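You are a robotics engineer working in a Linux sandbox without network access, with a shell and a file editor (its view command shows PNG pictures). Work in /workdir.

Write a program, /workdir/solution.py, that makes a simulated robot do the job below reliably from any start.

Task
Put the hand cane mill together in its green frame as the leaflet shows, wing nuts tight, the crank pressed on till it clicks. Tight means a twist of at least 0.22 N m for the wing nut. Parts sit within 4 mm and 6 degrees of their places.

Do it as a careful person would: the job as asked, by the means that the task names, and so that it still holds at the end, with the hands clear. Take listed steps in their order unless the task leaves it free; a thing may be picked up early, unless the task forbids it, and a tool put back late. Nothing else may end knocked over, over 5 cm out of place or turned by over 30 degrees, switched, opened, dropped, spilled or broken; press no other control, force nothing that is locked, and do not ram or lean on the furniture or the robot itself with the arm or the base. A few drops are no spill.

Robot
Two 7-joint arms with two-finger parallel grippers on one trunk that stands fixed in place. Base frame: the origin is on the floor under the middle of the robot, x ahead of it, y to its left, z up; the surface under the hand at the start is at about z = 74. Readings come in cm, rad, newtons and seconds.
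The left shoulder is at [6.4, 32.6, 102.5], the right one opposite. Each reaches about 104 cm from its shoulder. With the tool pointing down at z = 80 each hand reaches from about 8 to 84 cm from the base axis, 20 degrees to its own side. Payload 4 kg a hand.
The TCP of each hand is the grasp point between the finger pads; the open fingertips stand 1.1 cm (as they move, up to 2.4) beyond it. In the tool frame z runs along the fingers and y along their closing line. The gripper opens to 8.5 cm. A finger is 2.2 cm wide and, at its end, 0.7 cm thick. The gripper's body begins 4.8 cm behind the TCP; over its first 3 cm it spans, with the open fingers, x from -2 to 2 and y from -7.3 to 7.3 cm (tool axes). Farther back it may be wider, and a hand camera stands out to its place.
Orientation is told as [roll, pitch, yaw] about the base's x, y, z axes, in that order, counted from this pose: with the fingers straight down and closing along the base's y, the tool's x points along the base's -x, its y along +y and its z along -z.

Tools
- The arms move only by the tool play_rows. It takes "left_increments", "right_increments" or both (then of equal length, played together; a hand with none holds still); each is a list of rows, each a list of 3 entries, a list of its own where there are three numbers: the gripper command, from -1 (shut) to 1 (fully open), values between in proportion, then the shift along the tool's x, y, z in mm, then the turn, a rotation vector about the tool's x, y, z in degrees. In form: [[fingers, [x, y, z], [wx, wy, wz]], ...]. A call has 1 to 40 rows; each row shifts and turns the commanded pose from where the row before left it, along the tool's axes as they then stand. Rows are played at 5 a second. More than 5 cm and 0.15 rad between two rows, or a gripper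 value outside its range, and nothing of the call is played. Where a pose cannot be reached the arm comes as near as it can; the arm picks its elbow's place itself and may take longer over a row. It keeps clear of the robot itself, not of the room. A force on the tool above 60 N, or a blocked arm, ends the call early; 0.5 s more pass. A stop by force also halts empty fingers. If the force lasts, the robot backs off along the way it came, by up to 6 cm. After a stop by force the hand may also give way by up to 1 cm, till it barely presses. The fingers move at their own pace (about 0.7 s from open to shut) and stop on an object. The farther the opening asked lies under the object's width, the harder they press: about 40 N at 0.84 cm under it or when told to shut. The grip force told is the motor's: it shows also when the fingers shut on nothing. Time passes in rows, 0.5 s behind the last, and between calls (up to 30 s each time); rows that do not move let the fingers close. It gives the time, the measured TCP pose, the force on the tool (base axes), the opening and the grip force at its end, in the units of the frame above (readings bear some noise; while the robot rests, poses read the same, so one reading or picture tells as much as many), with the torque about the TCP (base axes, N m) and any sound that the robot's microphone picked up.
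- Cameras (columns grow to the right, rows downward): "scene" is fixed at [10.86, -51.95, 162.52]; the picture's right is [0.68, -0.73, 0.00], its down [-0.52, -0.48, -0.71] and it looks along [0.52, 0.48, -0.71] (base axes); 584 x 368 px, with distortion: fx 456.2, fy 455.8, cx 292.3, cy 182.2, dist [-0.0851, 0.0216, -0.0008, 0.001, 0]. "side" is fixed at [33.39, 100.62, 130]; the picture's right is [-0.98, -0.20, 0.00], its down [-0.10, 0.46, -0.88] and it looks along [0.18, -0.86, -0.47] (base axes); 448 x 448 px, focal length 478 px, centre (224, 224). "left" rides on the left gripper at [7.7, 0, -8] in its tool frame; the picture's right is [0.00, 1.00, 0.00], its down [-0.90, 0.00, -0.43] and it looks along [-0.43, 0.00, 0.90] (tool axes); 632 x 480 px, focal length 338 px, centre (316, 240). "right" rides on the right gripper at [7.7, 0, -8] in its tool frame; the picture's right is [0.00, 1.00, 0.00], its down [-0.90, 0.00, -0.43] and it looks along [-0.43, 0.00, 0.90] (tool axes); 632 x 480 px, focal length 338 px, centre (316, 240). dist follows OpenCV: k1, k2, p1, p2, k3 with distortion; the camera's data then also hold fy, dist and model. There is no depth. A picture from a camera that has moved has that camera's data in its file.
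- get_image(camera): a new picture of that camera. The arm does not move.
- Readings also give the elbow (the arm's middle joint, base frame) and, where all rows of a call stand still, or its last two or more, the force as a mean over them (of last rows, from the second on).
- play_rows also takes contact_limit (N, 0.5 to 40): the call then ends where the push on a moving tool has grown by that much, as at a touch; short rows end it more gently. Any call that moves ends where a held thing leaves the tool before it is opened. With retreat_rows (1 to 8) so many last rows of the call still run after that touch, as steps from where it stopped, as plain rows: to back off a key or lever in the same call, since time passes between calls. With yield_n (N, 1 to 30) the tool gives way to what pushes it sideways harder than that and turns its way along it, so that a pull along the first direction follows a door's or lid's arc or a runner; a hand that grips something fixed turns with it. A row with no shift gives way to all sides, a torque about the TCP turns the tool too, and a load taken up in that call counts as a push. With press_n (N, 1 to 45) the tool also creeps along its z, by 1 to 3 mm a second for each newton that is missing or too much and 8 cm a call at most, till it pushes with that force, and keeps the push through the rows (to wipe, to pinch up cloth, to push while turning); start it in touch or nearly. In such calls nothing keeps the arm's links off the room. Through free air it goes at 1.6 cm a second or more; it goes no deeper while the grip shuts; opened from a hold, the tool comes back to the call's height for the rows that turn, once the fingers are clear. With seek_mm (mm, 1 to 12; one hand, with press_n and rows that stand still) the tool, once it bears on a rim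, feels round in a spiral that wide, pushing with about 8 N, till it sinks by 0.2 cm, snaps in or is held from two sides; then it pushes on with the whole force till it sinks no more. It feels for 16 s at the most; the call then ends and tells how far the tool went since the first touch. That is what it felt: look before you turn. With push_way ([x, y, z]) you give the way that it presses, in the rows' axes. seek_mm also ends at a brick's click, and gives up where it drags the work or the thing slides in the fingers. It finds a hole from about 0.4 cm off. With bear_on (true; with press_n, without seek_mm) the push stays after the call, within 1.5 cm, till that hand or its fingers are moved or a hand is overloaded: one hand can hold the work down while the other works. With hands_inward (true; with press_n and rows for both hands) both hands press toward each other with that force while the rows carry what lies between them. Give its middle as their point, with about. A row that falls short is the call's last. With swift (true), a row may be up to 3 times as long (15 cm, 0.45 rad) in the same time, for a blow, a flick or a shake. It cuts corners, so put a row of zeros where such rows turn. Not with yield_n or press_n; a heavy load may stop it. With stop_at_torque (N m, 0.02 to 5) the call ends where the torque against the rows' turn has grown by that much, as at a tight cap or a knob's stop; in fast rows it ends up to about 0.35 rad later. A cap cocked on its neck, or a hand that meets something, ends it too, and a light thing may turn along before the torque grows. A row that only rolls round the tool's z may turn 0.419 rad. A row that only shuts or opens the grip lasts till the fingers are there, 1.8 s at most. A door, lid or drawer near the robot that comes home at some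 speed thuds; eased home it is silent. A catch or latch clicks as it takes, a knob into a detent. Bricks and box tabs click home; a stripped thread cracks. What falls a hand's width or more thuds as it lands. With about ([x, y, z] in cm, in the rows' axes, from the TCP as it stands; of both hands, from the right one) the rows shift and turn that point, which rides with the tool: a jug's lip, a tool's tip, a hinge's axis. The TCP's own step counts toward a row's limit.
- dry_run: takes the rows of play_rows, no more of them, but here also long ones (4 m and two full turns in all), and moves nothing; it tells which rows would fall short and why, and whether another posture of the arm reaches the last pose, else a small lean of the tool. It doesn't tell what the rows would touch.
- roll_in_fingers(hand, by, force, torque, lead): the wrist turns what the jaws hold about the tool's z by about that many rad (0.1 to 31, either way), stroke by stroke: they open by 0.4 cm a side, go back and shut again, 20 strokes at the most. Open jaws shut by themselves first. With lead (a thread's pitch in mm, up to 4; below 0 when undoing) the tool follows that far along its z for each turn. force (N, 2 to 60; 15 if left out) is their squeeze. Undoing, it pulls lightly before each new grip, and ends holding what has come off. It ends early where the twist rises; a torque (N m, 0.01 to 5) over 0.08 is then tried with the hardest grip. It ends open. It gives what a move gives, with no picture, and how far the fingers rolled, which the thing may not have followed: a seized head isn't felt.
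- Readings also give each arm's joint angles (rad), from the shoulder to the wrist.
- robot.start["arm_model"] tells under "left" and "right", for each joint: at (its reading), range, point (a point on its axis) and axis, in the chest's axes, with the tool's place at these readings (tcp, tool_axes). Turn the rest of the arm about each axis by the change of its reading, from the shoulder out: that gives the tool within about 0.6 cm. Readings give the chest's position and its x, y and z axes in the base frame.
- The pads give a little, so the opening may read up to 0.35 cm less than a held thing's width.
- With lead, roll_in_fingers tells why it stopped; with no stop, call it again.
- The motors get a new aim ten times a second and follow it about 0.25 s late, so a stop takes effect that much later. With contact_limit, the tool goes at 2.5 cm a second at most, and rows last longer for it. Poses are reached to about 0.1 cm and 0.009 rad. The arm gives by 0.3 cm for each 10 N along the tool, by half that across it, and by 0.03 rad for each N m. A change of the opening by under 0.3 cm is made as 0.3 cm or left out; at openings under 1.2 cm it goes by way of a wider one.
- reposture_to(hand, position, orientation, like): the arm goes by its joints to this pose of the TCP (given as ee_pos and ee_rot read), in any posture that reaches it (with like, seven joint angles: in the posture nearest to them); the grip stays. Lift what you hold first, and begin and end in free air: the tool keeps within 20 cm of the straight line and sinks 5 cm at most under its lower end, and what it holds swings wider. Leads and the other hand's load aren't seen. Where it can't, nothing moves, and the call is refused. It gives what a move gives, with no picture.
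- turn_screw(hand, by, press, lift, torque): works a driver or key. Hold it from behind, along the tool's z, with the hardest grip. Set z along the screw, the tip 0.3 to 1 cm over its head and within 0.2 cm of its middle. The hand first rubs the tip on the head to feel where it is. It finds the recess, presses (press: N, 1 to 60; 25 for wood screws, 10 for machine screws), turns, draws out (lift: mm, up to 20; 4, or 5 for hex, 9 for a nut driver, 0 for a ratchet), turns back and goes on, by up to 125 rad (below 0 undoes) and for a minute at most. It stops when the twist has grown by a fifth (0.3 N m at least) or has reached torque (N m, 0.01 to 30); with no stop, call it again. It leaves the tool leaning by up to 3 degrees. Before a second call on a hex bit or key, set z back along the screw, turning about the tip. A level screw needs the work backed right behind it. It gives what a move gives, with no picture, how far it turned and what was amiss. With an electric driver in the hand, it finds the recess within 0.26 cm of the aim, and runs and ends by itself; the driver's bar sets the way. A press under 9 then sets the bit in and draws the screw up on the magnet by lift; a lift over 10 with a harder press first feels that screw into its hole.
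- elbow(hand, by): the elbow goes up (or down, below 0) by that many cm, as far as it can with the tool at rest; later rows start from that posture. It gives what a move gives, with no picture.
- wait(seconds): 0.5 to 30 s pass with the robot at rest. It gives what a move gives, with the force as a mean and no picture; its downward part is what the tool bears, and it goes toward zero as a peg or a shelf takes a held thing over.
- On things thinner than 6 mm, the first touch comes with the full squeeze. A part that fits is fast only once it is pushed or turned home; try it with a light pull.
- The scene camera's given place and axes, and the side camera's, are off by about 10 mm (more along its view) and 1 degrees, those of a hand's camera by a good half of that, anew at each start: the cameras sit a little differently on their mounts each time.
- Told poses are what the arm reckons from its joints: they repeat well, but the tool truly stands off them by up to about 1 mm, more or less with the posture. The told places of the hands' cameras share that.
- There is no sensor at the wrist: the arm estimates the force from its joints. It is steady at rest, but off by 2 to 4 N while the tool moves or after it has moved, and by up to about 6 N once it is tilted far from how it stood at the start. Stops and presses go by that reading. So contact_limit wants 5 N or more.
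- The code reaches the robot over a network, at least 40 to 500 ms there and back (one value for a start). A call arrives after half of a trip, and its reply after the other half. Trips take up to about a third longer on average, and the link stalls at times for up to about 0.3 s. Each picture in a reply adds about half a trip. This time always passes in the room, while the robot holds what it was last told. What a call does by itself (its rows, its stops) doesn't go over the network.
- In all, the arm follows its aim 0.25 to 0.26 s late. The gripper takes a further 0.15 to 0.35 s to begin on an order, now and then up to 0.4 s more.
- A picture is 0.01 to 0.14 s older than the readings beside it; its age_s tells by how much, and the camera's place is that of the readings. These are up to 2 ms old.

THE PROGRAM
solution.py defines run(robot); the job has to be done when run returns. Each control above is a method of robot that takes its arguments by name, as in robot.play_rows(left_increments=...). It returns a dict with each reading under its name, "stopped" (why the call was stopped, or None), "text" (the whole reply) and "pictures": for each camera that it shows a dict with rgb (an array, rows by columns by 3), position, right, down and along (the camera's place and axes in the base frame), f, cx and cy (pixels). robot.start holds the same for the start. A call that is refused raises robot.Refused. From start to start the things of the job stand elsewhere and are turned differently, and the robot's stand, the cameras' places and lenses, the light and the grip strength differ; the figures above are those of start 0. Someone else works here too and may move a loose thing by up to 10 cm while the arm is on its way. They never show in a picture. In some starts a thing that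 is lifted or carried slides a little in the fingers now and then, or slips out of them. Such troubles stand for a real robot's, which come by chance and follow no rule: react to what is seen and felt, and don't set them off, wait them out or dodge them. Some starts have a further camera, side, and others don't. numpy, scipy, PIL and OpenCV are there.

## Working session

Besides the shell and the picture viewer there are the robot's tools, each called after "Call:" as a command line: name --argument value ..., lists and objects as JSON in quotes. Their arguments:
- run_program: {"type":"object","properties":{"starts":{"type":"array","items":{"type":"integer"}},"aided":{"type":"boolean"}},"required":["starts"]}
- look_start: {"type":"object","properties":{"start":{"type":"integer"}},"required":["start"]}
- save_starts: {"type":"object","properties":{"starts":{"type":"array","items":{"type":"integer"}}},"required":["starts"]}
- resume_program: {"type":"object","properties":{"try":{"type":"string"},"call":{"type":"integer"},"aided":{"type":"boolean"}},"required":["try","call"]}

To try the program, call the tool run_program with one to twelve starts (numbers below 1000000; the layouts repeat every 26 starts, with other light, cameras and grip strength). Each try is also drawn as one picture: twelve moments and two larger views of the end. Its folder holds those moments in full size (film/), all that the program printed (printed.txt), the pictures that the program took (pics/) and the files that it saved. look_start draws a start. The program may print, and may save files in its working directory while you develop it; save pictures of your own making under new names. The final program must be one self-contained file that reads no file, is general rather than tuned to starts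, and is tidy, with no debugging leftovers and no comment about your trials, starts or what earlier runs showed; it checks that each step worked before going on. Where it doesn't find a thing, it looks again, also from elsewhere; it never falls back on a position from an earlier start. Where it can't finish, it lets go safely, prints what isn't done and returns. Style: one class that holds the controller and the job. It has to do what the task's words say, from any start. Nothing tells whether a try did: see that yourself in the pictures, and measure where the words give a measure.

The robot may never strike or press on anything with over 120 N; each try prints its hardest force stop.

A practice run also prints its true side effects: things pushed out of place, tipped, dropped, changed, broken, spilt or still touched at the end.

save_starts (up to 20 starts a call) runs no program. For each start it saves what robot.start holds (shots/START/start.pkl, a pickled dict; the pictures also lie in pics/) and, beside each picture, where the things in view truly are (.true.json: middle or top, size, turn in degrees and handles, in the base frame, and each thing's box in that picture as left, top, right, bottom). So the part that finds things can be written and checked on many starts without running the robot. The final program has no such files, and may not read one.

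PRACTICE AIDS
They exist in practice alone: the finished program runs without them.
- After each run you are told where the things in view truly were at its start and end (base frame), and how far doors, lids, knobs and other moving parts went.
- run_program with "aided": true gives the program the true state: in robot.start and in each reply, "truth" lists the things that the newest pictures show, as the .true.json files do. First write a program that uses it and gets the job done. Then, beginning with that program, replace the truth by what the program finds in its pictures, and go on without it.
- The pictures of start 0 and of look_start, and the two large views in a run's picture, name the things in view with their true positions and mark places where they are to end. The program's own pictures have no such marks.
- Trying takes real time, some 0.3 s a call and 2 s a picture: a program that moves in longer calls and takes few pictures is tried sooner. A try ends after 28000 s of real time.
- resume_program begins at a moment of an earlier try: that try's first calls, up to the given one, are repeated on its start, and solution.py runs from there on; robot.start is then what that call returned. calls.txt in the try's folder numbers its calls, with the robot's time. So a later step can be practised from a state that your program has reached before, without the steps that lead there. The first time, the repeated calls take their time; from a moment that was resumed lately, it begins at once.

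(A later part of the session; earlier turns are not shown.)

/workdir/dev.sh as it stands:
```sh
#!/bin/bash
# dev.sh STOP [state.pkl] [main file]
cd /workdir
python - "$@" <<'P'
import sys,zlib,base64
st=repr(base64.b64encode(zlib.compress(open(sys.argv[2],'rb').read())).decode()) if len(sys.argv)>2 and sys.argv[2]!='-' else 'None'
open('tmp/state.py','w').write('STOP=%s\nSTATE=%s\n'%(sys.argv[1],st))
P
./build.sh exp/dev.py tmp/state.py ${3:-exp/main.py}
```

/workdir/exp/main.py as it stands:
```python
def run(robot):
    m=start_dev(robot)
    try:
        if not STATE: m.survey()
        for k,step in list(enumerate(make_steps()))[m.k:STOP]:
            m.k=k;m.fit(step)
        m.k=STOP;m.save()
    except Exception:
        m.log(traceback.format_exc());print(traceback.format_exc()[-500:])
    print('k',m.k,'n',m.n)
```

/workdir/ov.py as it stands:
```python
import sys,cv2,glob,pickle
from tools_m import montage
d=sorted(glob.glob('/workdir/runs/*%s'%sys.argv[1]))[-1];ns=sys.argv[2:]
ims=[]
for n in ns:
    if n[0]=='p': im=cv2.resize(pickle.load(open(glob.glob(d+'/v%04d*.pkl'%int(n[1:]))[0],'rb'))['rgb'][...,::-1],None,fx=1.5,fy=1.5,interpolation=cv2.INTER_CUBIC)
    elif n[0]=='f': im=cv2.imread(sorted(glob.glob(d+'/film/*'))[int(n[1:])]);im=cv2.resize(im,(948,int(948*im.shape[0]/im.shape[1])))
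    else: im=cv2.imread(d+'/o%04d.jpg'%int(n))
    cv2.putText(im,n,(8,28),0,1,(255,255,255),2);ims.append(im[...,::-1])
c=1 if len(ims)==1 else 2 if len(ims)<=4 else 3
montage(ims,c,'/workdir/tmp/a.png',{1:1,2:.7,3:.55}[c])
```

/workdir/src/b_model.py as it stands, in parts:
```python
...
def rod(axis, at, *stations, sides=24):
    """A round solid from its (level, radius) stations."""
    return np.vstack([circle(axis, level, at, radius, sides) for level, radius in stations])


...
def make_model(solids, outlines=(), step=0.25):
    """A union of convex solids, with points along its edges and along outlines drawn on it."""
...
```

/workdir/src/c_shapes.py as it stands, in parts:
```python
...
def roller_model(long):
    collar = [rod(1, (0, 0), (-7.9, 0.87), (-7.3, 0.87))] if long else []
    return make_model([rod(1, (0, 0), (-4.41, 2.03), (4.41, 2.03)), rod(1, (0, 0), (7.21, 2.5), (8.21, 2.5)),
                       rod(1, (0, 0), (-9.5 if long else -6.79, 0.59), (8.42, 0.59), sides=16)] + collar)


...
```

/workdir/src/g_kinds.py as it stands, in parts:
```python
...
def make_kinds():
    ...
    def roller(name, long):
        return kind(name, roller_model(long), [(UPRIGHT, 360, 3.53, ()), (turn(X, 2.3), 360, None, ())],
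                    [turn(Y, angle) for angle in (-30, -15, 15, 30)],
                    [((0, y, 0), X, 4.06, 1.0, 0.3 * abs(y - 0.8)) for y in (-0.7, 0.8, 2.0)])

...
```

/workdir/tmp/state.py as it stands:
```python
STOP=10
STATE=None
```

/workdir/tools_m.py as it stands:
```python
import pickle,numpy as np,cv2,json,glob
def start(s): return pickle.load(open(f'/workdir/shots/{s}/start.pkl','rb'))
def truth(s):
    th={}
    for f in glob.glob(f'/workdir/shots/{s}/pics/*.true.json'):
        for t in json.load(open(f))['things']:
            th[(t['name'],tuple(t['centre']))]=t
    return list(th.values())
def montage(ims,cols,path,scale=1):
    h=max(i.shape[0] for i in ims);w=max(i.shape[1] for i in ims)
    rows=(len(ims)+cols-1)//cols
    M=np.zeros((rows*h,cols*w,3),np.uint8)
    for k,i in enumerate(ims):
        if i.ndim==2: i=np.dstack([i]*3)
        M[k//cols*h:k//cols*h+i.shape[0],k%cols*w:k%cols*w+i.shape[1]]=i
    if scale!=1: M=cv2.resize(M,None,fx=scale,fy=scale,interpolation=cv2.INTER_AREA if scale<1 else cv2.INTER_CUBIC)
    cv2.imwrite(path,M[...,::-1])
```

Call:
run_program --starts '[0,2,4]'

```text
start 0: the program ran to its end; ended at 222 s after 123 calls; force stops 0; side effects: none; picture: runs/013_start0/film.png
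truly, at the start (base frame, cm): juice pan middle [69.0, 30.2, 75.6], turned -62.0 degrees; pulp strainer middle [63.7, 50.7, 75.4], turned -47.0 degrees; short roller middle [52.9, 31.6, 77.6], turned -157.0 degrees; long roller middle [46.0, 27.1, 77.6], turned -157.0 degrees; tall bearing block middle [44.8, 4.9, 76.3], turned -50.0 degrees; short bearing block middle [51.4, 2.9, 75.6], turned -178.0 degrees; tall bearing block middle [68.4, -9.4, 76.3], turned -86.0 degrees; short bearing block middle [77.4, -39.2, 75.6], turned 34.0 degrees; gear guard middle [83.6, -30.3, 79.5], turned -138.0 degrees; top bridge middle [50.4, -11.4, 75.3], turned 53.0 degrees; feed chute middle [87.5, -20.9, 75.0], turned 174.0 degrees; wing nut middle [68.8, -36.8, 74.6], turned -76.0 degrees; wing nut middle [55.9, -27.5, 74.6], turned 33.0 degrees; mill crank middle [72.0, -28.1, 75.2], turned 1.0 degrees; roller rest middle [49.4, 29.2, 75.9], turned -67.0 degrees
truly, at the end (base frame, cm): juice pan middle [62.8, 10.1, 76.6], turned -90.0 degrees; pulp strainer middle [62.8, 10.0, 78.6], turned -89.0 degrees; short roller middle [52.9, 31.6, 77.6], turned -157.0 degrees; long roller middle [46.0, 27.1, 77.6], turned -157.0 degrees; tall bearing block middle [44.8, 4.9, 76.3], turned -50.0 degrees; short bearing block middle [51.4, 2.9, 75.6], turned -178.0 degrees; tall bearing block middle [68.4, -9.4, 76.3], turned -86.0 degrees; short bearing block middle [77.4, -39.2, 75.6], turned 34.0 degrees; gear guard middle [83.6, -30.3, 79.5], turned -138.0 degrees; top bridge middle [50.4, -11.4, 75.3], turned 53.0 degrees; feed chute middle [87.5, -20.9, 75.0], turned 174.0 degrees; wing nut middle [68.8, -36.8, 74.6], turned -76.0 degrees; wing nut middle [55.9, -27.5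, 74.6], turned 33.0 degrees; mill crank middle [72.0, -28.1, 75.2], turned 1.0 degrees; roller rest middle [49.4, 29.2, 75.9], turned -67.0 degrees
trying again: the fingers missed the short roller
trying again: the fingers missed the short roller
Traceback (most recent call last):
  File "solution.py", line 1334, in run
    m.k=k;m.fit(step)
          ~~~~~^^^^^^
  File "solution.py", line 1233, in fit
    raise LookupError(f"the {step.name} isn't in its place")
LookupError: the short roller isn't in its place

k 2 n 123

start 2: the program ran to its end; ended at 268 s after 140 calls; force stops 0; side effects: none; picture: runs/013_start2/film.png
truly, at the start (base frame, cm): juice pan middle [72.0, 13.3, 75.6], turned 81.0 degrees; pulp strainer middle [73.7, 28.8, 75.4], turned -69.0 degrees; short roller middle [58.9, 26.8, 77.6], turned -170.0 degrees; long roller middle [51.1, 24.0, 77.6], turned -170.0 degrees; tall bearing block middle [36.5, -17.0, 76.3], turned -152.0 degrees; short bearing block middle [42.5, -45.3, 75.6], turned -50.0 degrees; tall bearing block middle [54.7, -42.1, 76.3], turned -32.0 degrees; short bearing block middle [45.5, -11.0, 75.6], turned 47.0 degrees; gear guard middle [75.1, -16.2, 79.5], turned 103.0 degrees; top bridge middle [38.9, -27.3, 75.3], turned 22.0 degrees; feed chute middle [88.6, -48.6, 75.0], turned -99.0 degrees; wing nut middle [53.1, -8.6, 74.6], turned -103.0 degrees; wing nut middle [59.1, -28.5, 74.6], turned 96.0 degrees; mill crank middle [68.2, -38.8, 75.2], turned 2.0 degrees
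truly, at the end (base frame, cm): juice pan middle [62.8, -5.0, 76.6], turned 90.0 degrees; pulp strainer middle [62.9, -5.1, 78.6], turned 90.0 degrees; short roller middle [59.0, 26.8, 77.6], turned -170.0 degrees; long roller middle [51.1, 24.0, 77.6], turned -170.0 degrees; tall bearing block middle [36.5, -17.0, 76.3], turned -152.0 degrees; short bearing block middle [42.5, -45.3, 75.6], turned -50.0 degrees; tall bearing block middle [54.7, -42.1, 76.3], turned -32.0 degrees; short bearing block middle [45.5, -11.0, 75.6], turned 47.0 degrees; gear guard middle [75.1, -16.2, 79.5], turned 103.0 degrees; top bridge middle [38.9, -27.3, 75.3], turned 22.0 degrees; feed chute middle [88.6, -48.6, 75.0], turned -99.0 degrees; wing nut middle [53.1, -8.6, 74.6], turned -103.0 degrees; wing nut middle [59.1, -28.5, 74.6], turned 96.0 degrees; mill crank middle [68.2, -38.8, 75.2], turned 2.0 degrees; roller rest middle [55.0, 25.3, 75.9], turned -80.0 degrees
trying again: the hand was stopped on its way
trying again: the fingers missed the short roller
trying again: the fingers missed the short roller
Traceback (most recent call last):
  File "solution.py", line 1334, in run
    m.k=k;m.fit(step)
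          ~~~~~^^^^^^
  File "solution.py", line 1233, in fit
    raise LookupError(f"the {step.name} isn't in its place")
LookupError: the short roller isn't in its place

k 2 n 140

start 4: the program ran to its end; ended at 301 s after 159 calls; force stops 0; side effects: none; picture: runs/013_start4/film.png
truly, at the start (base frame, cm): juice pan middle [73.1, 18.8, 75.6], turned -87.0 degrees; pulp strainer middle [71.6, 33.7, 75.4], turned 27.0 degrees; short roller middle [51.4, 24.2, 77.6], turned 149.0 degrees; long roller middle [43.6, 27.1, 77.6], turned 149.0 degrees; tall bearing block middle [56.1, -23.1, 76.3], turned -40.0 degrees; short bearing block middle [45.4, -7.3, 75.6], turned -173.0 degrees; tall bearing block middle [59.9, -15.8, 76.3], turned 57.0 degrees; short bearing block middle [50.8, -31.0, 75.6], turned 55.0 degrees; gear guard middle [65.2, -39.1, 79.5], turned 29.0 degrees; top bridge middle [76.0, -22.8, 75.3], turned -92.0 degrees; feed chute middle [91.6, -34.3, 75.0], turned 120.0 degrees; wing nut middle [61.9, -26.4, 74.6], turned 147.0 degrees; wing nut middle [64.8, -17.0, 74.6], turned -71.0 degrees; mill crank middle [76.7, -40.4, 75.2], turned -17.0 degrees; roller rest middle [47.4, 25.6, 75.9], turned -121.0 degrees
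truly, at the end (base frame, cm): juice pan middle [62.8, 0.0, 76.6], turned -90.0 degrees; pulp strainer middle [62.8, 0.0, 78.6], turned -90.0 degrees; short roller middle [64.0, 0.8, 82.5], turned -180.0 degrees; long roller middle [43.7, 27.1, 77.6], turned 149.0 degrees; tall bearing block middle [56.1, -23.1, 76.3], turned -40.0 degrees; short bearing block middle [45.4, -7.3, 75.6], turned -173.0 degrees; tall bearing block middle [64.0, 5.6, 84.8], turned -90.0 degrees; short bearing block middle [50.8, -31.0, 75.6], turned 55.0 degrees; gear guard middle [65.2, -39.1, 79.5], turned 29.0 degrees; top bridge middle [76.0, -22.8, 75.3], turned -92.0 degrees; feed chute middle [91.6, -34.3, 75.0], turned 120.0 degrees; wing nut middle [61.9, -26.4, 74.6], turned 147.0 degrees; wing nut middle [64.8, -17.0, 74.6], turned -71.0 degrees; mill crank middle [76.7, -40.4, 75.2], turned -17.0 degrees; roller rest middle [47.5, 25.5, 75.9], turned -121.0 degrees; leaflet middle [93.8, -1.5, 87.3], turned -93.0 degrees
trying again: the fingers missed the short roller
trying again: the fingers missed the short roller
l=v.tool,camera=v.camera,widths=[a.width for a in self.arms],width=v.width,thing=self.things.index(thing),before=T,after=thing.pose,things=[(t.kind.name,t.pose) for t in self.things]),open('v%04d_%s.pkl'%(v.n,what),'wb'))
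                                                                                                                                                     ~~~~~~~~~~~~~~~~~^^^^^^^
ValueError: The truth value of an array with more than one element is ambiguous. Use a.any() or a.all()

k 4 n 159
```

```bash
cd /workdir; sed -i 's/thing=self.things.index(thing)/thing=[t is thing for t in self.things].index(True)/' exp/dev.py; grep -v -e drift runs/013_start4/log.txt | cut -c1-175 | awk '$1>=92' | head -90; grep -B6 -A2 TROUBLE runs/013_start2/log.txt | head -12 | cut -c1-250
```

```text
92 t196  route left True [51.51 24.03 87.76] err [0.08 0.33] cpu0.1 8s [ 0.77  0.69  0.92  1.73 -0.62  1.04 -0.67]
93 t196  place short roller True q0.67 L922 [51.51 24.06 77.5 ] d [-0.   -0.03  0.  ] [0.02 0.   0.75]
94 t199   rows 11 {'contact_limit': 7} [51.56, 24.12, 82.76] F [1.6, 0.1, 1.1] w 5.28 
95 t199  place short roller True q0.69 L1367 [51.33 24.15 77.5 ] d [-0.23 -0.01  0.  ] [ 0.03 -0.01 -1.81]
96 t202   rows 8 {'contact_limit': 7} [51.28, 24.13, 79.32] F [1.0, 1.0, 0.2] w 5.28 
97 t203   rows 3 {'contact_limit': 7} [51.35, 24.13, 78.81] F [1.2, -0.4, 1.8] w 5.28 
100 t207 TROUBLE the fingers missed the short roller
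100 t207 STATE step 2
100 t207 PLAN short roller left  w4.1 cost3.4 legs1 lean0@58 cam59 -> lean0@-11 cam90 [64.01  0.05 82.42] cpu0.2
102 t209  route left True [51.29 24.09 87.76] err [0.05 0.24] cpu0.0 2s [ 0.78  0.69  0.93  1.73 -0.62  1.04 -0.66]
103 t209  place short roller True q0.72 L1033 [51.32 24.12 77.51] d [ 0.01 -0.03  0.01] [-0.03 -0.   -0.33]
104 t212   rows 10 {'contact_limit': 7} [51.36, 24.12, 82.67] F [0.2, 1.7, 1.4] w 5.28 
105 t212  place short roller True q0.68 L1339 [51.34 24.11 77.51] d [0.02 0.01 0.01] [0.04 0.   0.24]
106 t215   rows 7 {'contact_limit': 7} [51.35, 24.12, 79.36] F [1.1, 0.1, 1.0] w 5.28 
107 t216   rows 3 {'contact_limit': 7} [51.37, 24.16, 78.74] F [0.8, 0.4, 0.9] w 5.28 
110 t220 TROUBLE the fingers missed the short roller
110 t220 STATE step 2
110 t220 PLAN short roller left  w4.1 cost3.4 legs1 lean0@58 cam59 -> lean0@-11 cam90 [64.01  0.05 82.42] cpu0.2
112 t222  route left True [51.31 24.06 87.78] err [0.13 0.44] cpu0.0 2s [ 0.77  0.68  0.91  1.73 -0.61  1.04 -0.66]
113 t222  place short roller True q0.76 L1025 [51.41 24.13 77.52] d [0.05 0.05 0.  ] [-0.   -0.    0.72]
114 t225   rows 10 {'contact_limit': 7} [51.37, 24.14, 82.71] F [3.2, 0.4, 0.3] w 5.28 
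115 t225  place short roller True q0.76 L1340 [51.41 24.08 77.52] d [ 0.03 -0.04 -0.  ] [ 0.   -0.01 -0.18]
116 t228   rows 7 {'contact_limit': 7} [51.32, 24.14, 79.38] F [1.0, 0.4, 0.9] w 5.28 
117 t229   rows 4 {'contact_limit': 7} [51.44, 24.05, 78.76] F [1.7, -0.3, 1.0] w 5.28 
120 t232  grip short roller q0.64 L1756 d [ 0.05  0.02 -0.02] [ 0.    0.1  -0.02] w 4.32
120 t232 STATE step 2
120 t232 PLAN short roller left held w4.1 cost3.2 legs1 lean0@34 cam59 -> lean0@-35 cam90 [64.01  0.05 82.42] cpu0.1
122 t237  route left True [63.95  0.81 93.65] err [0.18 0.34] cpu0.1 5s [ 0.77  1.06  0.98  0.68 -0.81  1.64 -1.78]
123 t237  grip short roller q0.72 L1715 d [-0.28 -0.02  0.24] [-0.17 -0.55 -0.04] w 4.32
123 t237  off seat [-0.13 -0.31  9.69] [-0.48 -0.51 -0.18]
124 t241   rows 16 {'contact_limit': 8} [63.96, 1.0, 86.54] F [2.1, -0.1, -4.0] w 4.32 
125 t241  grip short roller q0.70 L1443 d [-0.  0.  0.] [-0. -0. -0.] w 4.32
125 t241  off seat [-0.04  0.    2.63] [ 0.03 -0.21 -0.19]
126 t244   rows 10 {'contact_limit': 8} [64.0, 1.03, 83.99] F [1.5, -0.6, -0.8] w 4.32 
127 t244  grip short roller q0.71 L1372 d [-0. -0. -0.] [-0.   -0.01 -0.01] w 4.32
127 t244  off seat [0.01 0.02 0.11] [-0.18  0.15  0.21]
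130 t247 SITS short roller True q0.71 L1100 [ 0.04  0.01 -0.01] [ 0.01 -0.01 -0.03]
130 t247 STATE step 3
130 t247 PLAN tall block right  w2.1 cost3.5 legs1 lean15@147 cam147 -> lean15@-0 cam0 [64.    5.65 82.41] cpu0.6
132 t254  route left True [ 44.    48.   102.01] err [0.09 0.2 ] cpu0.0 6s [ 0.53  0.12  1.02  1.91 -0.17  0.92  0.21]
134 t261  route right True [ 62.26 -17.33  88.56] err [0.23 0.4 ] cpu0.0 7s [ 0.21  0.93  0.08  0.93 -0.24  1.48  2.46]
135 t261  place tall block True q0.71 L742 [ 59.84 -15.78  76.35] d [ 0.08  0.   -0.  ] [ 0.01 -0.01  0.14]
136 t264   rows 11 {'contact_limit': 7} [61.02, -16.53, 83.58] F [-1.1, -1.1, -0.7] w 3.28 
137 t264  place tall block True q0.72 L1037 [ 59.86 -15.79  76.35] d [-0.02 -0.   -0.  ] [-0.01 -0.   -0.18]
138 t267   rows 7 {'contact_limit': 7} [60.43, -16.15, 80.42] F [-0.3, -1.1, -1.4] w 3.28 
139 t268   rows 4 {'contact_limit': 7} [60.33, -16.11, 79.92] F [-0.5, -0.9, -1.7] w 3.28 
142 t270  grip tall block q0.64 L1113 d [-0.01 -0.02  0.01] [ 0.02 -0.1  -0.01] w 2.08
142 t270 STATE step 3
142 t270 PLAN tall block right held w2.1 cost3.2 legs1 lean15@147 cam147 -> lean15@-0 cam0 [64.    5.65 82.41] cpu0.2
144 t279  route right True [63.48  5.64 98.77] err [0.1  0.36] cpu0.1 9s [ 0.91  0.88  0.69  0.82 -0.4   1.32 -0.43]
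145 t279  grip tall block q0.56 L1113 d [ 0. -0.  0.] [ 0.01 -0.   -0.  ] w 2.08
145 t279  off seat [-0.09  0.02 10.44] [-0.14 -0.27  0.24]
146 t282   rows 6 {'contact_limit': 8} [63.4, 5.67, 96.58] F [0.2, -1.3, -1.6] w 2.08 
147 t282  grip tall block q0.57 L1116 d [ 0. -0.  0.] [ 0.01 -0.01 -0.  ] w 2.08
147 t282  off seat [-0.13  0.04  8.33] [ 0.25  0.04 -0.23]
149 t283  grip tall block q0.54 L1116 d [ 0. -0.  0.] [ 0.   -0.01 -0.  ] w 2.08
149 t283  off seat [ 0.07 -0.05  8.26] [-0.19 -0.23  0.26]
151 t284  grip tall block q0.57 L1115 d [ 0. -0.  0.] [ 0.   -0.01  0.  ] w 2.08
151 t284  off seat [-0.04 -0.07  8.3 ] [-0.02  0.55 -0.24]
152 t292   rows 29 {'contact_limit': 8} [63.51, 5.65, 88.45] F [-0.3, -0.4, 1.1] w 2.08 
153 t292  grip tall block q0.43 L191 d [0. 0. 0.] [0. 0. 0.] w 2.08
153 t292  off seat [0.05 0.02 0.14] [-0.04 -0.44  0.27]
156 t296 SITS tall block True q0.54 L689 [-0.02  0.02  0.  ] [-0.02 -0.03  0.03]
156 t296 STATE step 4
156 t296 PLAN tall block right  w2.1 cost3.3 legs1 lean0@-33 cam50 -> lean0@-11 cam0 [64.01 -5.55 82.42] cpu0.2
158 t300  route right True [ 56.08 -23.03  88.85] err [0.1 0.4] cpu0.0 5s [ 0.47  0.65  0.45  1.52 -0.31  1.04  0.92]
159 t300 Traceback (most recent call last):
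  File "solution.py", line 1334, in run
    m.k=k;m.fit(step)
          ~~~~~^^^^^^
  File "solution.py", line 1225, in fit
    if self.advance(thing, step):
       ~~~~~~~~~~~~^^^^^^^^^^^^^
  File "solution.py", line 1306, in advance
    self.save();return super().advance(thing,step)
                       ~~~~~~~~~~~~~~~^^^^^^^^^^^^
  File "solution.py", line 1209, in advance
    self.pick(leg.arm, thing, leg.grasp)
    ~~~~~~~~~^^^^^^^^^^^^^^^^^^^^^^^^^^^
  File "solution.py", line 1122, in pick
    if not self.check_place(thing, [self.look(arm)]):
           ~~~~~~~~~~~~~~~~^^^^^^^^^^^^^^^^^^^^^^^^^
  File "solution.py", line 1278, in check_place
    T=thing.pose;ok=super().check_place(thing,views,*a,**k);d=untwist(inv(T)@thing.pose);self.dump(views[-1],'place',thing,T)
                                                                                         ~~~~~~~~~^^^^^^^^^^^^^^^^^^^^^^^^^^^
  File "solution.py", line 1276, in dump
    pickle.dump(dict(what=what,rgb=v.rgb,f=v.focal,c=v.centre+.5,tool=v.tool,camera=v.camera,widths=[a.width for a in self.arms],width=v.width,thing=self.things.index(thing),b
                                                                                                                                                     ~~~~~~~~~~~~~~~~~^^^^^^^
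ValueError: The truth value of an array with more than one element is ambiguous. Use a.any() or a.all()
74 t158   rows 7 {'contact_limit': 7} [68.11, 26.79, 78.49] F [-0.1, 0.6, 0.7] w 1.28 
75 t160   rows 4 {'contact_limit': 7} [68.15, 26.78, 77.9] F [-0.3, 1.2, 0.7] w 1.28 
78 t162  grip pulp strainer q0.76 L1927 d [ 0.01 -0.02  0.02] [-0.29  0.02  0.17] w 0.2
78 t162 STATE step 1
78 t162 PLAN pulp strainer left held w0.1 cost2.9 legs1 lean0@-40 cam-69 -> lean0@-7 cam-90 [62.82 -5.   77.14] cpu0.0
80 t165   rows 25 {} [68.02, 26.77, 96.0] F [0.7, 1.3, 0.4] w 0.0 stopped in row 6 (left hand): the held thing left the tool; the commanded pose is now the measured one
80 t165 TROUBLE the hand was stopped on its way
81 t165  grip pulp strainer q0.07 L1939 d [0. 0. 0.] [0. 0. 0.] w 0.0
84 t170  route left True [70.31 29.04 92.62] err [0.07 0.35] cpu0.0 4s [ 0.47  0.69  0.7   1.51 -0.73  0.73  0.55]
--
112 t230  route left True [59.02 26.83 87.87] err [0.11 0.37] cpu0.1 11s [ 0.69  0.92  1.13  1.45 -0.83  1.31 -1.25]
113 t230  place short roller True q0.67 L912 [59.04 26.81 77.62] d [ 0.02 -0.05  0.01] [0.04 0.   0.36]
```

```bash
cd /workdir; python ov.py 013_start4 115 120 123 127 151 156
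```

```text
(no output)
```

View /workdir/tmp/a.png

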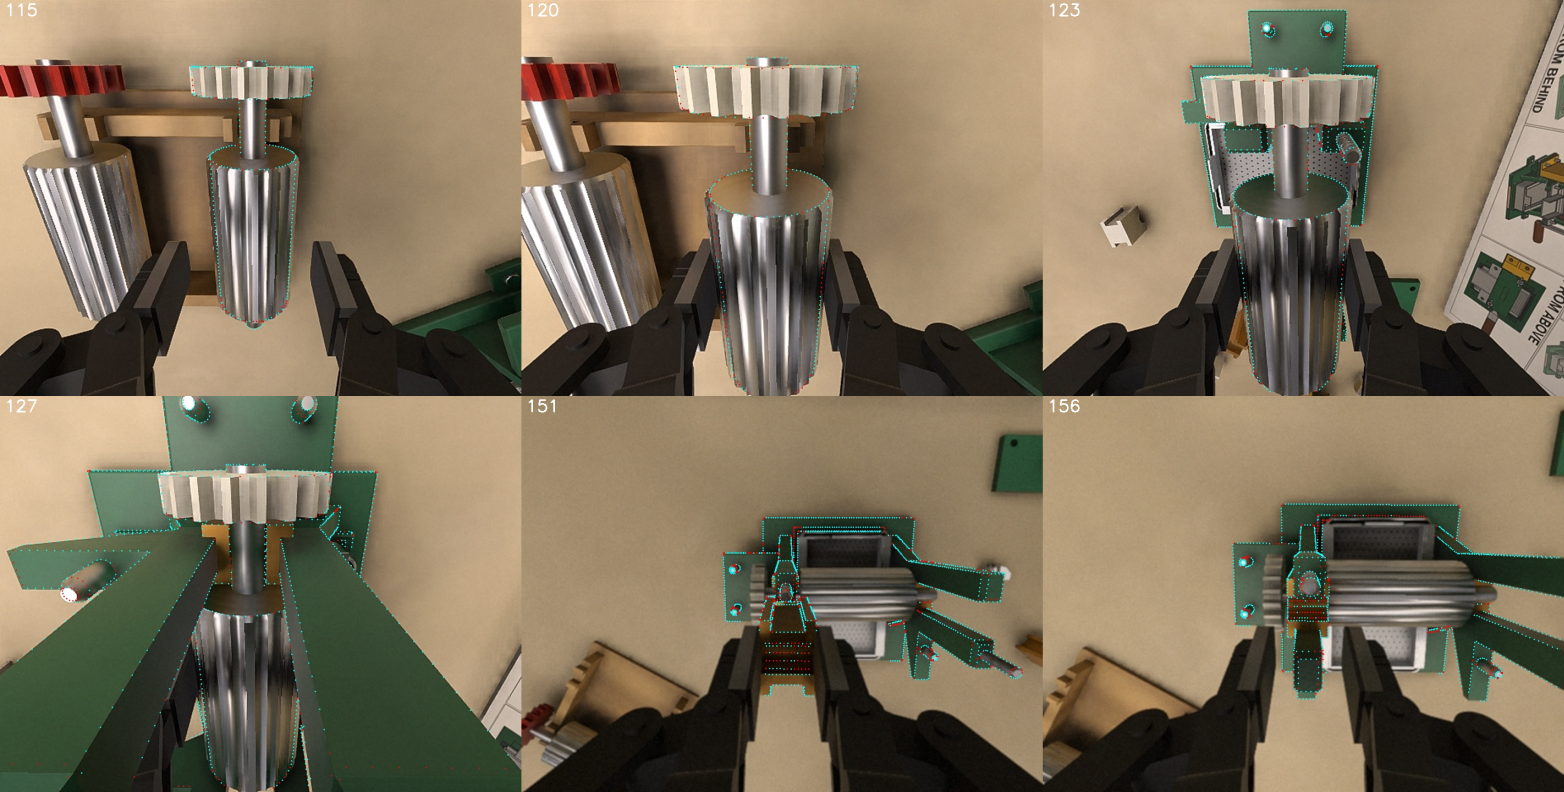

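```bash
cd /workdir; python - <<'E'
import cv2
im=cv2.imread('runs/013_start4/o0120.jpg')[80:560,230:720]
im2=cv2.imread('runs/013_start4/o0115.jpg')[80:620,300:620]
cv2.imwrite('tmp/a.png',cv2.hconcat([cv2.resize(im,(784,768)),cv2.resize(im2,(455,768))]))
E
python - <<'E'
from tools_m import *
for t in truth(4): print(t['name'],t['size'] if 'size' in t else t)
E
```

```text
juice pan [8.4, 13.0, 3.2]
pulp strainer [8.8, 12.1, 2.8]
short roller [4.6, 4.6, 15.2]
long roller [4.6, 4.6, 18.0]
tall bearing block [2.1, 3.0, 4.7]
short bearing block [2.1, 3.0, 3.2]
tall bearing block [2.1, 3.0, 4.7]
short bearing block [2.1, 3.0, 3.2]
gear guard [4.3, 6.2, 11.1]
top bridge [13.2, 5.4, 2.6]
feed chute [13.2, 5.7, 2.1]
wing nut [3.4, 1.7, 2.1]
wing nut [3.4, 1.7, 2.1]
mill crank [10.9, 2.4, 8.6]
roller rest [14.0, 13.6, 3.8]
```

View /workdir/tmp/a.png

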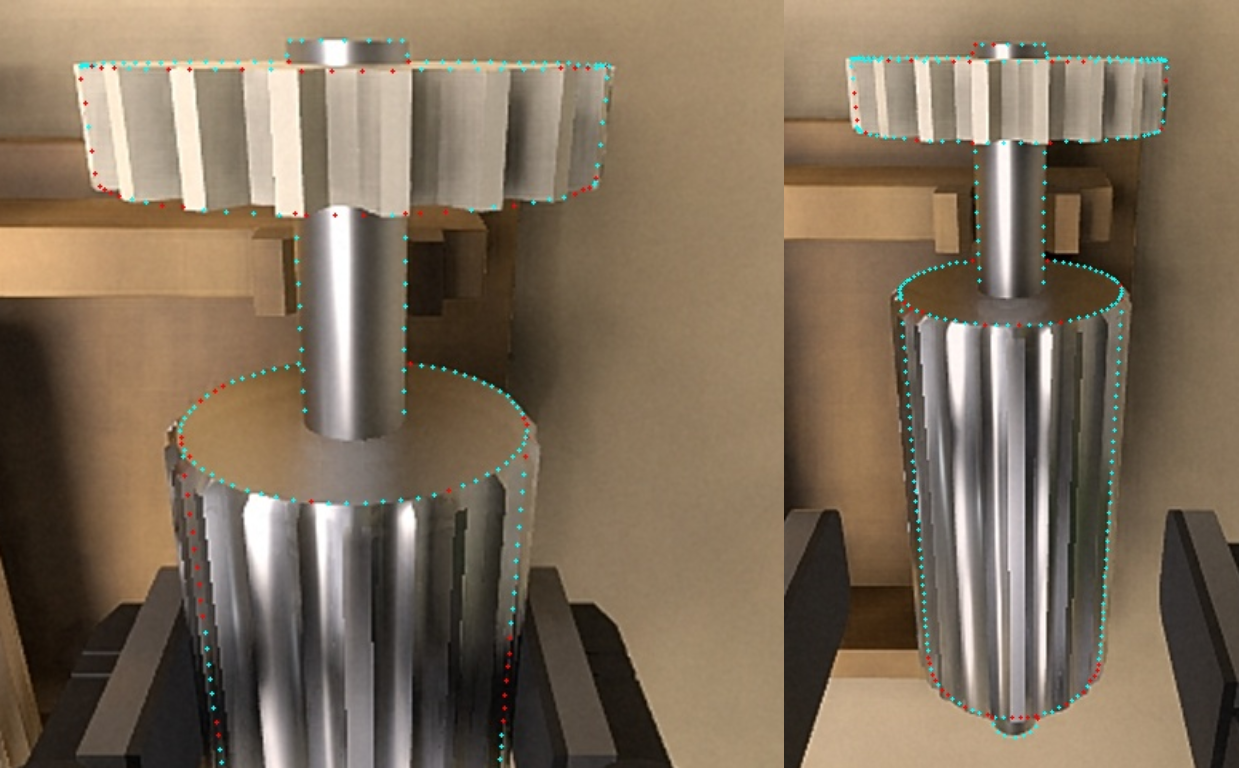

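```bash
cd /workdir; python - <<'E'
s=open('src/c_shapes.py').read()
s=s.replace("""    return make_model([rod(1, (0, 0), (-4.41, 2.03), (4.41, 2.03)), rod(1, (0, 0), (7.21, 2.5), (8.21, 2.5)),
""","""    return make_model([rod(1, (0, 0), (-4.41, 2.03), (-4.15, 2.17), (4.15, 2.17), (4.41, 2.03)),
                       rod(1, (0, 0), (7.21, 2.52), (8.21, 2.52)),
""")
open('src/c_shapes.py','w').write(s)
s=open('src/g_kinds.py').read()
s=s.replace("X, 4.06, 1.0,","X, 4.36, 1.0,")
open('src/g_kinds.py','w').write(s)
E
./dev.sh 10
```

```text
1339 solution.py
```

Call:
run_program --starts '[0,2,4]'

```text
start 0: the program ran to its end; ended at 448 s after 277 calls; force stops 0; side effects: none; picture: runs/014_start0/film.png
truly, at the start (base frame, cm): juice pan middle [69.0, 30.2, 75.6], turned -62.0 degrees; pulp strainer middle [63.7, 50.7, 75.4], turned -47.0 degrees; short roller middle [52.9, 31.6, 77.6], turned -157.0 degrees; long roller middle [46.0, 27.1, 77.6], turned -157.0 degrees; tall bearing block middle [44.8, 4.9, 76.3], turned -50.0 degrees; short bearing block middle [51.4, 2.9, 75.6], turned -178.0 degrees; tall bearing block middle [68.4, -9.4, 76.3], turned -86.0 degrees; short bearing block middle [77.4, -39.2, 75.6], turned 34.0 degrees; gear guard middle [83.6, -30.3, 79.5], turned -138.0 degrees; top bridge middle [50.4, -11.4, 75.3], turned 53.0 degrees; feed chute middle [87.5, -20.9, 75.0], turned 174.0 degrees; wing nut middle [68.8, -36.8, 74.6], turned -76.0 degrees; wing nut middle [55.9, -27.5, 74.6], turned 33.0 degrees; mill crank middle [72.0, -28.1, 75.2], turned 1.0 degrees; roller rest middle [49.4, 29.2, 75.9], turned -67.0 degrees
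truly, at the end (base frame, cm): juice pan middle [62.8, 10.0, 76.6], turned -90.0 degrees; pulp strainer middle [62.8, 9.9, 78.6], turned -90.0 degrees; short roller middle [64.0, 10.8, 82.5], turned -180.0 degrees; long roller middle [64.0, 9.5, 87.1], turned 180.0 degrees; tall bearing block middle [64.0, 15.6, 84.8], turned -90.0 degrees; short bearing block middle [64.0, 15.6, 88.8], turned 90.0 degrees; tall bearing block middle [64.0, 4.4, 84.8], turned -90.0 degrees; short bearing block middle [64.0, 4.4, 88.8], turned 90.0 degrees; gear guard middle [64.0, 19.1, 84.7], turned -90.0 degrees; top bridge middle [64.1, 10.1, 91.8], turned -90.0 degrees; feed chute middle [87.5, -20.9, 75.0], turned 174.0 degrees; wing nut middle [68.8, -36.8, 74.6], turned -76.0 degrees; wing nut middle [55.9, -27.5, 74.6], turned 33.0 degrees; mill crank middle [72.0, -28.1, 75.2], turned 1.0 degrees; roller rest middle [49.5, 29.2, 75.9], turned -67.0 degrees; leaflet middle [94.6, 6.1, 87.3], turned -93.0 degrees
k 10 n 277

start 2: the program ran to its end; ended at 458 s after 272 calls; force stops 0; side effects: cm guard is still touched; picture: runs/014_start2/film.png
truly, at the start (base frame, cm): juice pan middle [72.0, 13.3, 75.6], turned 81.0 degrees; pulp strainer middle [73.7, 28.8, 75.4], turned -69.0 degrees; short roller middle [58.9, 26.8, 77.6], turned -170.0 degrees; long roller middle [51.1, 24.0, 77.6], turned -170.0 degrees; tall bearing block middle [36.5, -17.0, 76.3], turned -152.0 degrees; short bearing block middle [42.5, -45.3, 75.6], turned -50.0 degrees; tall bearing block middle [54.7, -42.1, 76.3], turned -32.0 degrees; short bearing block middle [45.5, -11.0, 75.6], turned 47.0 degrees; gear guard middle [75.1, -16.2, 79.5], turned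 103.0 degrees; top bridge middle [38.9, -27.3, 75.3], turned 22.0 degrees; feed chute middle [88.6, -48.6, 75.0], turned -99.0 degrees; wing nut middle [53.1, -8.6, 74.6], turned -103.0 degrees; wing nut middle [59.1, -28.5, 74.6], turned 96.0 degrees; mill crank middle [68.2, -38.8, 75.2], turned 2.0 degrees
truly, at the end (base frame, cm): juice pan middle [62.8, -5.0, 76.6], turned 90.0 degrees; pulp strainer middle [62.8, -5.0, 78.6], turned -89.0 degrees; short roller middle [64.0, -4.2, 82.5], turned 0.0 degrees; long roller middle [64.0, -5.7, 87.1], turned -180.0 degrees; tall bearing block middle [64.0, 0.6, 84.8], turned 90.0 degrees; short bearing block middle [64.0, -10.6, 88.8], turned -90.0 degrees; tall bearing block middle [64.0, -10.6, 84.8], turned -90.0 degrees; short bearing block middle [64.0, 0.6, 88.8], turned -89.0 degrees; gear guard middle [46.0, -35.0, 107.4], turned -90.0 degrees; top bridge middle [38.9, -27.3, 75.3], turned 22.0 degrees; feed chute middle [88.6, -48.6, 75.0], turned -99.0 degrees; wing nut middle [53.1, -8.6, 74.6], turned -103.0 degrees; wing nut middle [59.1, -28.5, 74.6], turned 96.0 degrees; mill crank middle [68.2, -38.8, 75.2], turned 2.0 degrees; roller rest middle [55.0, 25.3, 75.9], turned -80.0 degrees
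trying again: the hand was stopped on its way
trying again: there is no clear way for the hand
trying again: there is no clear way for the hand
Traceback (most recent call last):
  File "solution.py", line 1335, in run
    m.k=k;m.fit(step)
          ~~~~~^^^^^^
  File "solution.py", line 1234, in fit
    raise LookupError(f"the {step.name} isn't in its place")
LookupError: the gear guard isn't in its place

k 8 n 272

start 4: the program ran to its end; ended at 511 s after 299 calls; force stops 0; side effects: none; picture: runs/014_start4/film.png
truly, at the start (base frame, cm): juice pan middle [73.1, 18.8, 75.6], turned -87.0 degrees; pulp strainer middle [71.6, 33.7, 75.4], turned 27.0 degrees; short roller middle [51.4, 24.2, 77.6], turned 149.0 degrees; long roller middle [43.6, 27.1, 77.6], turned 149.0 degrees; tall bearing block middle [56.1, -23.1, 76.3], turned -40.0 degrees; short bearing block middle [45.4, -7.3, 75.6], turned -173.0 degrees; tall bearing block middle [59.9, -15.8, 76.3], turned 57.0 degrees; short bearing block middle [50.8, -31.0, 75.6], turned 55.0 degrees; gear guard middle [65.2, -39.1, 79.5], turned 29.0 degrees; top bridge middle [76.0, -22.8, 75.3], turned -92.0 degrees; feed chute middle [91.6, -34.3, 75.0], turned 120.0 degrees; wing nut middle [61.9, -26.4, 74.6], turned 147.0 degrees; wing nut middle [64.8, -17.0, 74.6], turned -71.0 degrees; mill crank middle [76.7, -40.4, 75.2], turned -17.0 degrees; roller rest middle [47.4, 25.6, 75.9], turned -121.0 degrees
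truly, at the end (base frame, cm): juice pan middle [62.8, -0.1, 76.6], turned -90.0 degrees; pulp strainer middle [62.8, 0.0, 78.6], turned -90.0 degrees; short roller middle [64.0, 0.8, 82.5], turned -180.0 degrees; long roller middle [64.0, -0.6, 87.1], turned -180.0 degrees; tall bearing block middle [64.0, -5.6, 84.8], turned -90.0 degrees; short bearing block middle [64.0, 5.6, 88.8], turned -90.0 degrees; tall bearing block middle [64.0, 5.7, 84.8], turned -90.0 degrees; short bearing block middle [64.0, -5.5, 88.8], turned 90.0 degrees; gear guard middle [63.9, 9.1, 84.7], turned -90.0 degrees; top bridge middle [64.0, 0.0, 91.8], turned -90.0 degrees; feed chute middle [91.6, -34.3, 75.0], turned 120.0 degrees; wing nut middle [61.9, -26.4, 74.6], turned 147.0 degrees; wing nut middle [64.8, -17.0, 74.6], turned -71.0 degrees; mill crank middle [76.7, -40.4, 75.2], turned -17.0 degrees; leaflet middle [93.8, -1.5, 87.3], turned -93.0 degrees; roller rest middle [47.5, 25.6, 75.9], turned -121.0 degrees
trying again: the hand was stopped on its way
k 10 n 299
```

```bash
cd /workdir; grep -v -e drift runs/014_start2/log.txt | cut -c1-215 | tail -32 | head -24; echo; grep -B5 -A9 TROUBLE runs/014_start4/log.txt | grep -v drift | cut -c1-200; grep -h -e SITS runs/014_start*/log.txt | cut -c1-120; ls runs/014_start0/film runs/014_start0/s*.pkl | tr '\n' ' '
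```

```text
258 t438   rows 4 {'contact_limit': 7} [74.89, -15.2, 82.16] F [1.0, 0.0, 1.8] w 7.36 
261 t441  grip gear guard q0.73 L1877 d [-0.04 -0.04 -0.  ] [ 0.29 -0.06  0.02] w 6.32
261 t441 STATE step 8
261 t441 PLAN gear guard right held w6.2 cost5.8 legs1 lean0@-112 cam-77 -> lean0@1 cam90 [64.03  4.01 79.05] cpu0.2
261 t441  route right False [64.06  7.06 91.21] err [ 25.75 167.36] cpu0.2 0s 0
263 t446  route right True [ 46.   -36.   110.04] err [0.23 0.16] cpu0.0 4s [ 0.58  0.25  0.87  1.47 -0.18  1.51 -1.07]
264 t453   reposture_to None
264 t453  route right False [64.06  7.06 91.21] err [50.35  0.13] cpu0.1 0s [-0.85  0.41 -1.18  1.42  0.38  1.55  1.27]
264 t453 TROUBLE there is no clear way for the hand
265 t453  grip gear guard q0.72 L1897 d [-0. -0. -0.] [0.03 0.03 0.  ] w 6.28
265 t453 STATE step 8
265 t453 PLAN gear guard right held w6.2 cost5.8 legs1 lean0@-19 cam90 -> lean0@-5 cam90 [64.03  4.01 79.05] cpu0.2
265 t453  route right False [64.06  7.06 91.21] err [50.4   0.11] cpu0.1 0s 0
267 t455  route right True [ 46.   -36.   110.04] err [0.12 0.05] cpu0.0 2s [-0.85  0.41 -1.18  1.42  0.38  1.55  1.27]
268 t456   reposture_to None
268 t456  route right False [64.06  7.06 91.21] err [50.35  0.12] cpu0.1 0s [-0.85  0.41 -1.18  1.42  0.38  1.55  1.27]
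268 t456 TROUBLE there is no clear way for the hand
269 t456  grip gear guard q0.74 L1912 d [ 0. -0. -0.] [0.02 0.04 0.  ] w 6.28
269 t456 STATE step 8
269 t456 PLAN gear guard right held w6.2 cost5.8 legs1 lean0@-19 cam90 -> lean0@-12 cam90 [64.03  4.01 79.05] cpu0.2
269 t456  route right False [64.06  7.06 91.21] err [50.41  0.1 ] cpu0.1 0s 0
271 t457  route right True [ 46.   -36.   110.04] err [0.07 0.05] cpu0.0 2s [-0.85  0.41 -1.18  1.43  0.38  1.55  1.27]
272 t458   reposture_to None
272 t458  route right False [64.06  7.06 91.21] err [50.36  0.14] cpu0.1 0s [-0.85  0.41 -1.18  1.42  0.38  1.55  1.27]

267 t467  grip top bridge q0.81 L875 d [-0.01 -0.01 -0.05] [ 0.04 -0.17 -0.04] w 1.2
267 t467 STATE step 9
267 t467 PLAN top bridge right held w1.0 cost2.9 legs1 lean15@88 cam88 -> lean15@89 cam90 [64.    0.05 90.37] cpu0.0
269 t470   rows 16 {} [70.11, -15.48, 97.68] F [-0.3, -0.6, -1.5] w 0.0 stopped in row 11 (right hand): the held thing left the tool; the commanded pose is now the measured one
269 t470   extra {'heard': 'thud'}
269 t470 TROUBLE the hand was stopped on its way
270 t470  grip top bridge q0.05 L824 d [ 0.  0. -0.] [0. 0. 0.] w 0.0
273 t476  route right True [ 66.86 -15.81  98.52] err [0.04 0.14] cpu0.0 4s [-0.24  0.71 -0.93  1.42  0.81  0.91 -0.57]
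276 t480  route right True [ 65.28 -20.93  91.19] err [0.1  0.29] cpu0.0 4s [-0.2   0.64 -0.59  1.64  0.61  0.58 -1.62]
277 t480 STATE step 9
277 t480 PLAN top bridge right  w1.0 cost3.3 legs1 lean15@81 cam81 -> lean15@89 cam90 [64.    0.05 90.37] cpu0.0
279 t487  route right True [ 71.82 -23.54  86.31] err [0.12 0.2 ] cpu0.0 7s [-0.33  1.23 -1.22  0.89  0.88  1.37  0.95]
280 t487  place top bridge True q0.81 L892 [ 72.25 -20.74  75.15] d [ 0.03 -0.01 -0.01] [-0.04  0.   -0.02]
281 t490   rows 11 {'contact_limit': 7} [71.91, -22.25, 81.48] F [-0.9, -2.0, -0.1] w 2.2 
282 t490  place top bridge True q0.79 L879 [ 72.24 -20.78  75.15] d [ 0.    0.05 -0.  ] [-0.05  0.03 -0.11]
68 t142 SITS juice pan True q0.64 L2163 [0.02 0.02 0.06] [ 0.29 -0.05  0.07]
90 t175 SITS pulp strainer True q0.78 L1335 [ 0.01 -0.03  0.03] [ 0.05 -0.28  0.  ]
113 t211 SITS short roller True q0.72 L1158 [ 0.02 -0.03  0.04] [-0.04 -0.01  0.07]
137 t244 SITS tall block True q0.56 L383 [-0. -0. -0.] [-0.01 -0.01 -0.01]
163 t279 SITS tall block True q0.55 L678 [-0.02 -0.02  0.01] [ 0.04 -0.05 -0.01]
189 t314 SITS long roller True q0.62 L1245 [-0.01  0.03  0.06] [-0.01 -0.01  0.02]
209 t342 SITS short block True q0.71 L405 [-0.01 -0.04  0.  ] [ 0.03 -0.03  0.02]
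235 t379 SITS short block True q0.71 L310 [ 0.01 -0.02  0.01] [ 0.03  0.02 -0.03]
255 t410 SITS gear guard True q0.83 L825 [-0.    0.04  0.05] [-0.39 -0.02  0.04]
277 t447 SITS top bridge True q0.78 L1063 [0.06 0.03 0.02] [ 0.09 -0.03  0.15]
68 t145 SITS juice pan True q0.61 L1948 [-0.07  0.07  0.01] [-0.1  -0.18  0.2 ]
112 t206 SITS pulp strainer True q0.83 L1269 [0.04 0.06 0.05] [ 0.15 -0.27  0.24]
135 t243 SITS short roller True q0.72 L1035 [-0.02 -0.05  0.03] [-0.02 -0.   -0.09]
161 t288 SITS tall block True q0.61 L700 [-0.02  0.02  0.01] [-0.04 -0.06 -0.01]
181 t320 SITS tall block True q0.65 L361 [ 0.    0.02 -0.  ] [-0.04  0.01 -0.02]
205 t355 SITS long roller True q0.62 L1272 [ 0.01 -0.04 -0.01] [-0.19 -0.    0.18]
231 t397 SITS short block True q0.70 L341 [-0.01  0.01  0.01] [-0.02 -0.02  0.09]
251 t425 SITS short block True q0.71 L361 [-0.01 -0.02  0.01] [ 0.01  0.01 -0.  ]
66 t146 SITS juice pan True q0.65 L1930 [-0.09  0.01 -0.01] [-0.09 -0.33  0.45]
90 t187 SITS pulp strainer True q0.82 L1333 [ 0.04 -0.01  0.04] [ 0.04 -0.17 -0.07]
110 t220 SITS short roller True q0.77 L1098 [ 0.02 -0.03  0.02] [-0.07  0.01 -0.02]
136 t268 SITS tall block True q0.49 L695 [-0.03  0.03  0.01] [-0.04 -0.07  0.02]
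158 t301 SITS tall block True q0.51 L341 [-0.   -0.01 -0.  ] [ 0.03 -0.    0.02]
184 t337 SITS long roller True q0.56 L1257 [0.   0.01 0.01] [0.24 0.01 0.03]
206 t373 SITS short block True q0.73 L335 [-0.02 -0.01  0.01] [ 0.03 -0.    0.03]
232 t406 SITS short block True q0.67 L378 [-0.    0.03  0.01] [-0.03  0.03  0.02]
257 t448 SITS gear guard True q0.69 L539 [-0.01  0.03  0.08] [-0.38 -0.02 -0.06]
299 t510 SITS top bridge True q0.67 L846 [0.01 0.02 0.03] [ 0.02  0.   -0.04]
runs/014_start0/s0042.pkl runs/014_start0/s0054.pkl runs/014_start0/s0068.pkl runs/014_start0/s0078.pkl runs/014_start0/s0090.pkl runs/014_start0/s0101.pkl runs/014_start0/s0113.pkl runs/014_start0/s0123.pkl runs/014_start0/s0137.pkl runs/014_start0/s0149.pkl runs/014_start0/s0163.pkl runs/014_start0/s0175.pkl runs/014_start0/s0189.pkl runs/014_start0/s0199.pkl runs/014_start0/s0209.pkl runs/014_start0/s0221.pkl runs/014_start0/s0235.pkl runs/014_start0/s0245.pkl runs/014_start0/s0255.pkl runs/014_start0/s0267.pkl runs/014_start0/s0277.pkl  runs/014_start0/film: 00_0s.png 01_23s.png 02_49s.png 03_102s.png 04_127s.png 05_150s.png 06_185s.png 07_216s.png 08_256s.png 09_324s.png 10_380s.png 11_448s.png 
```

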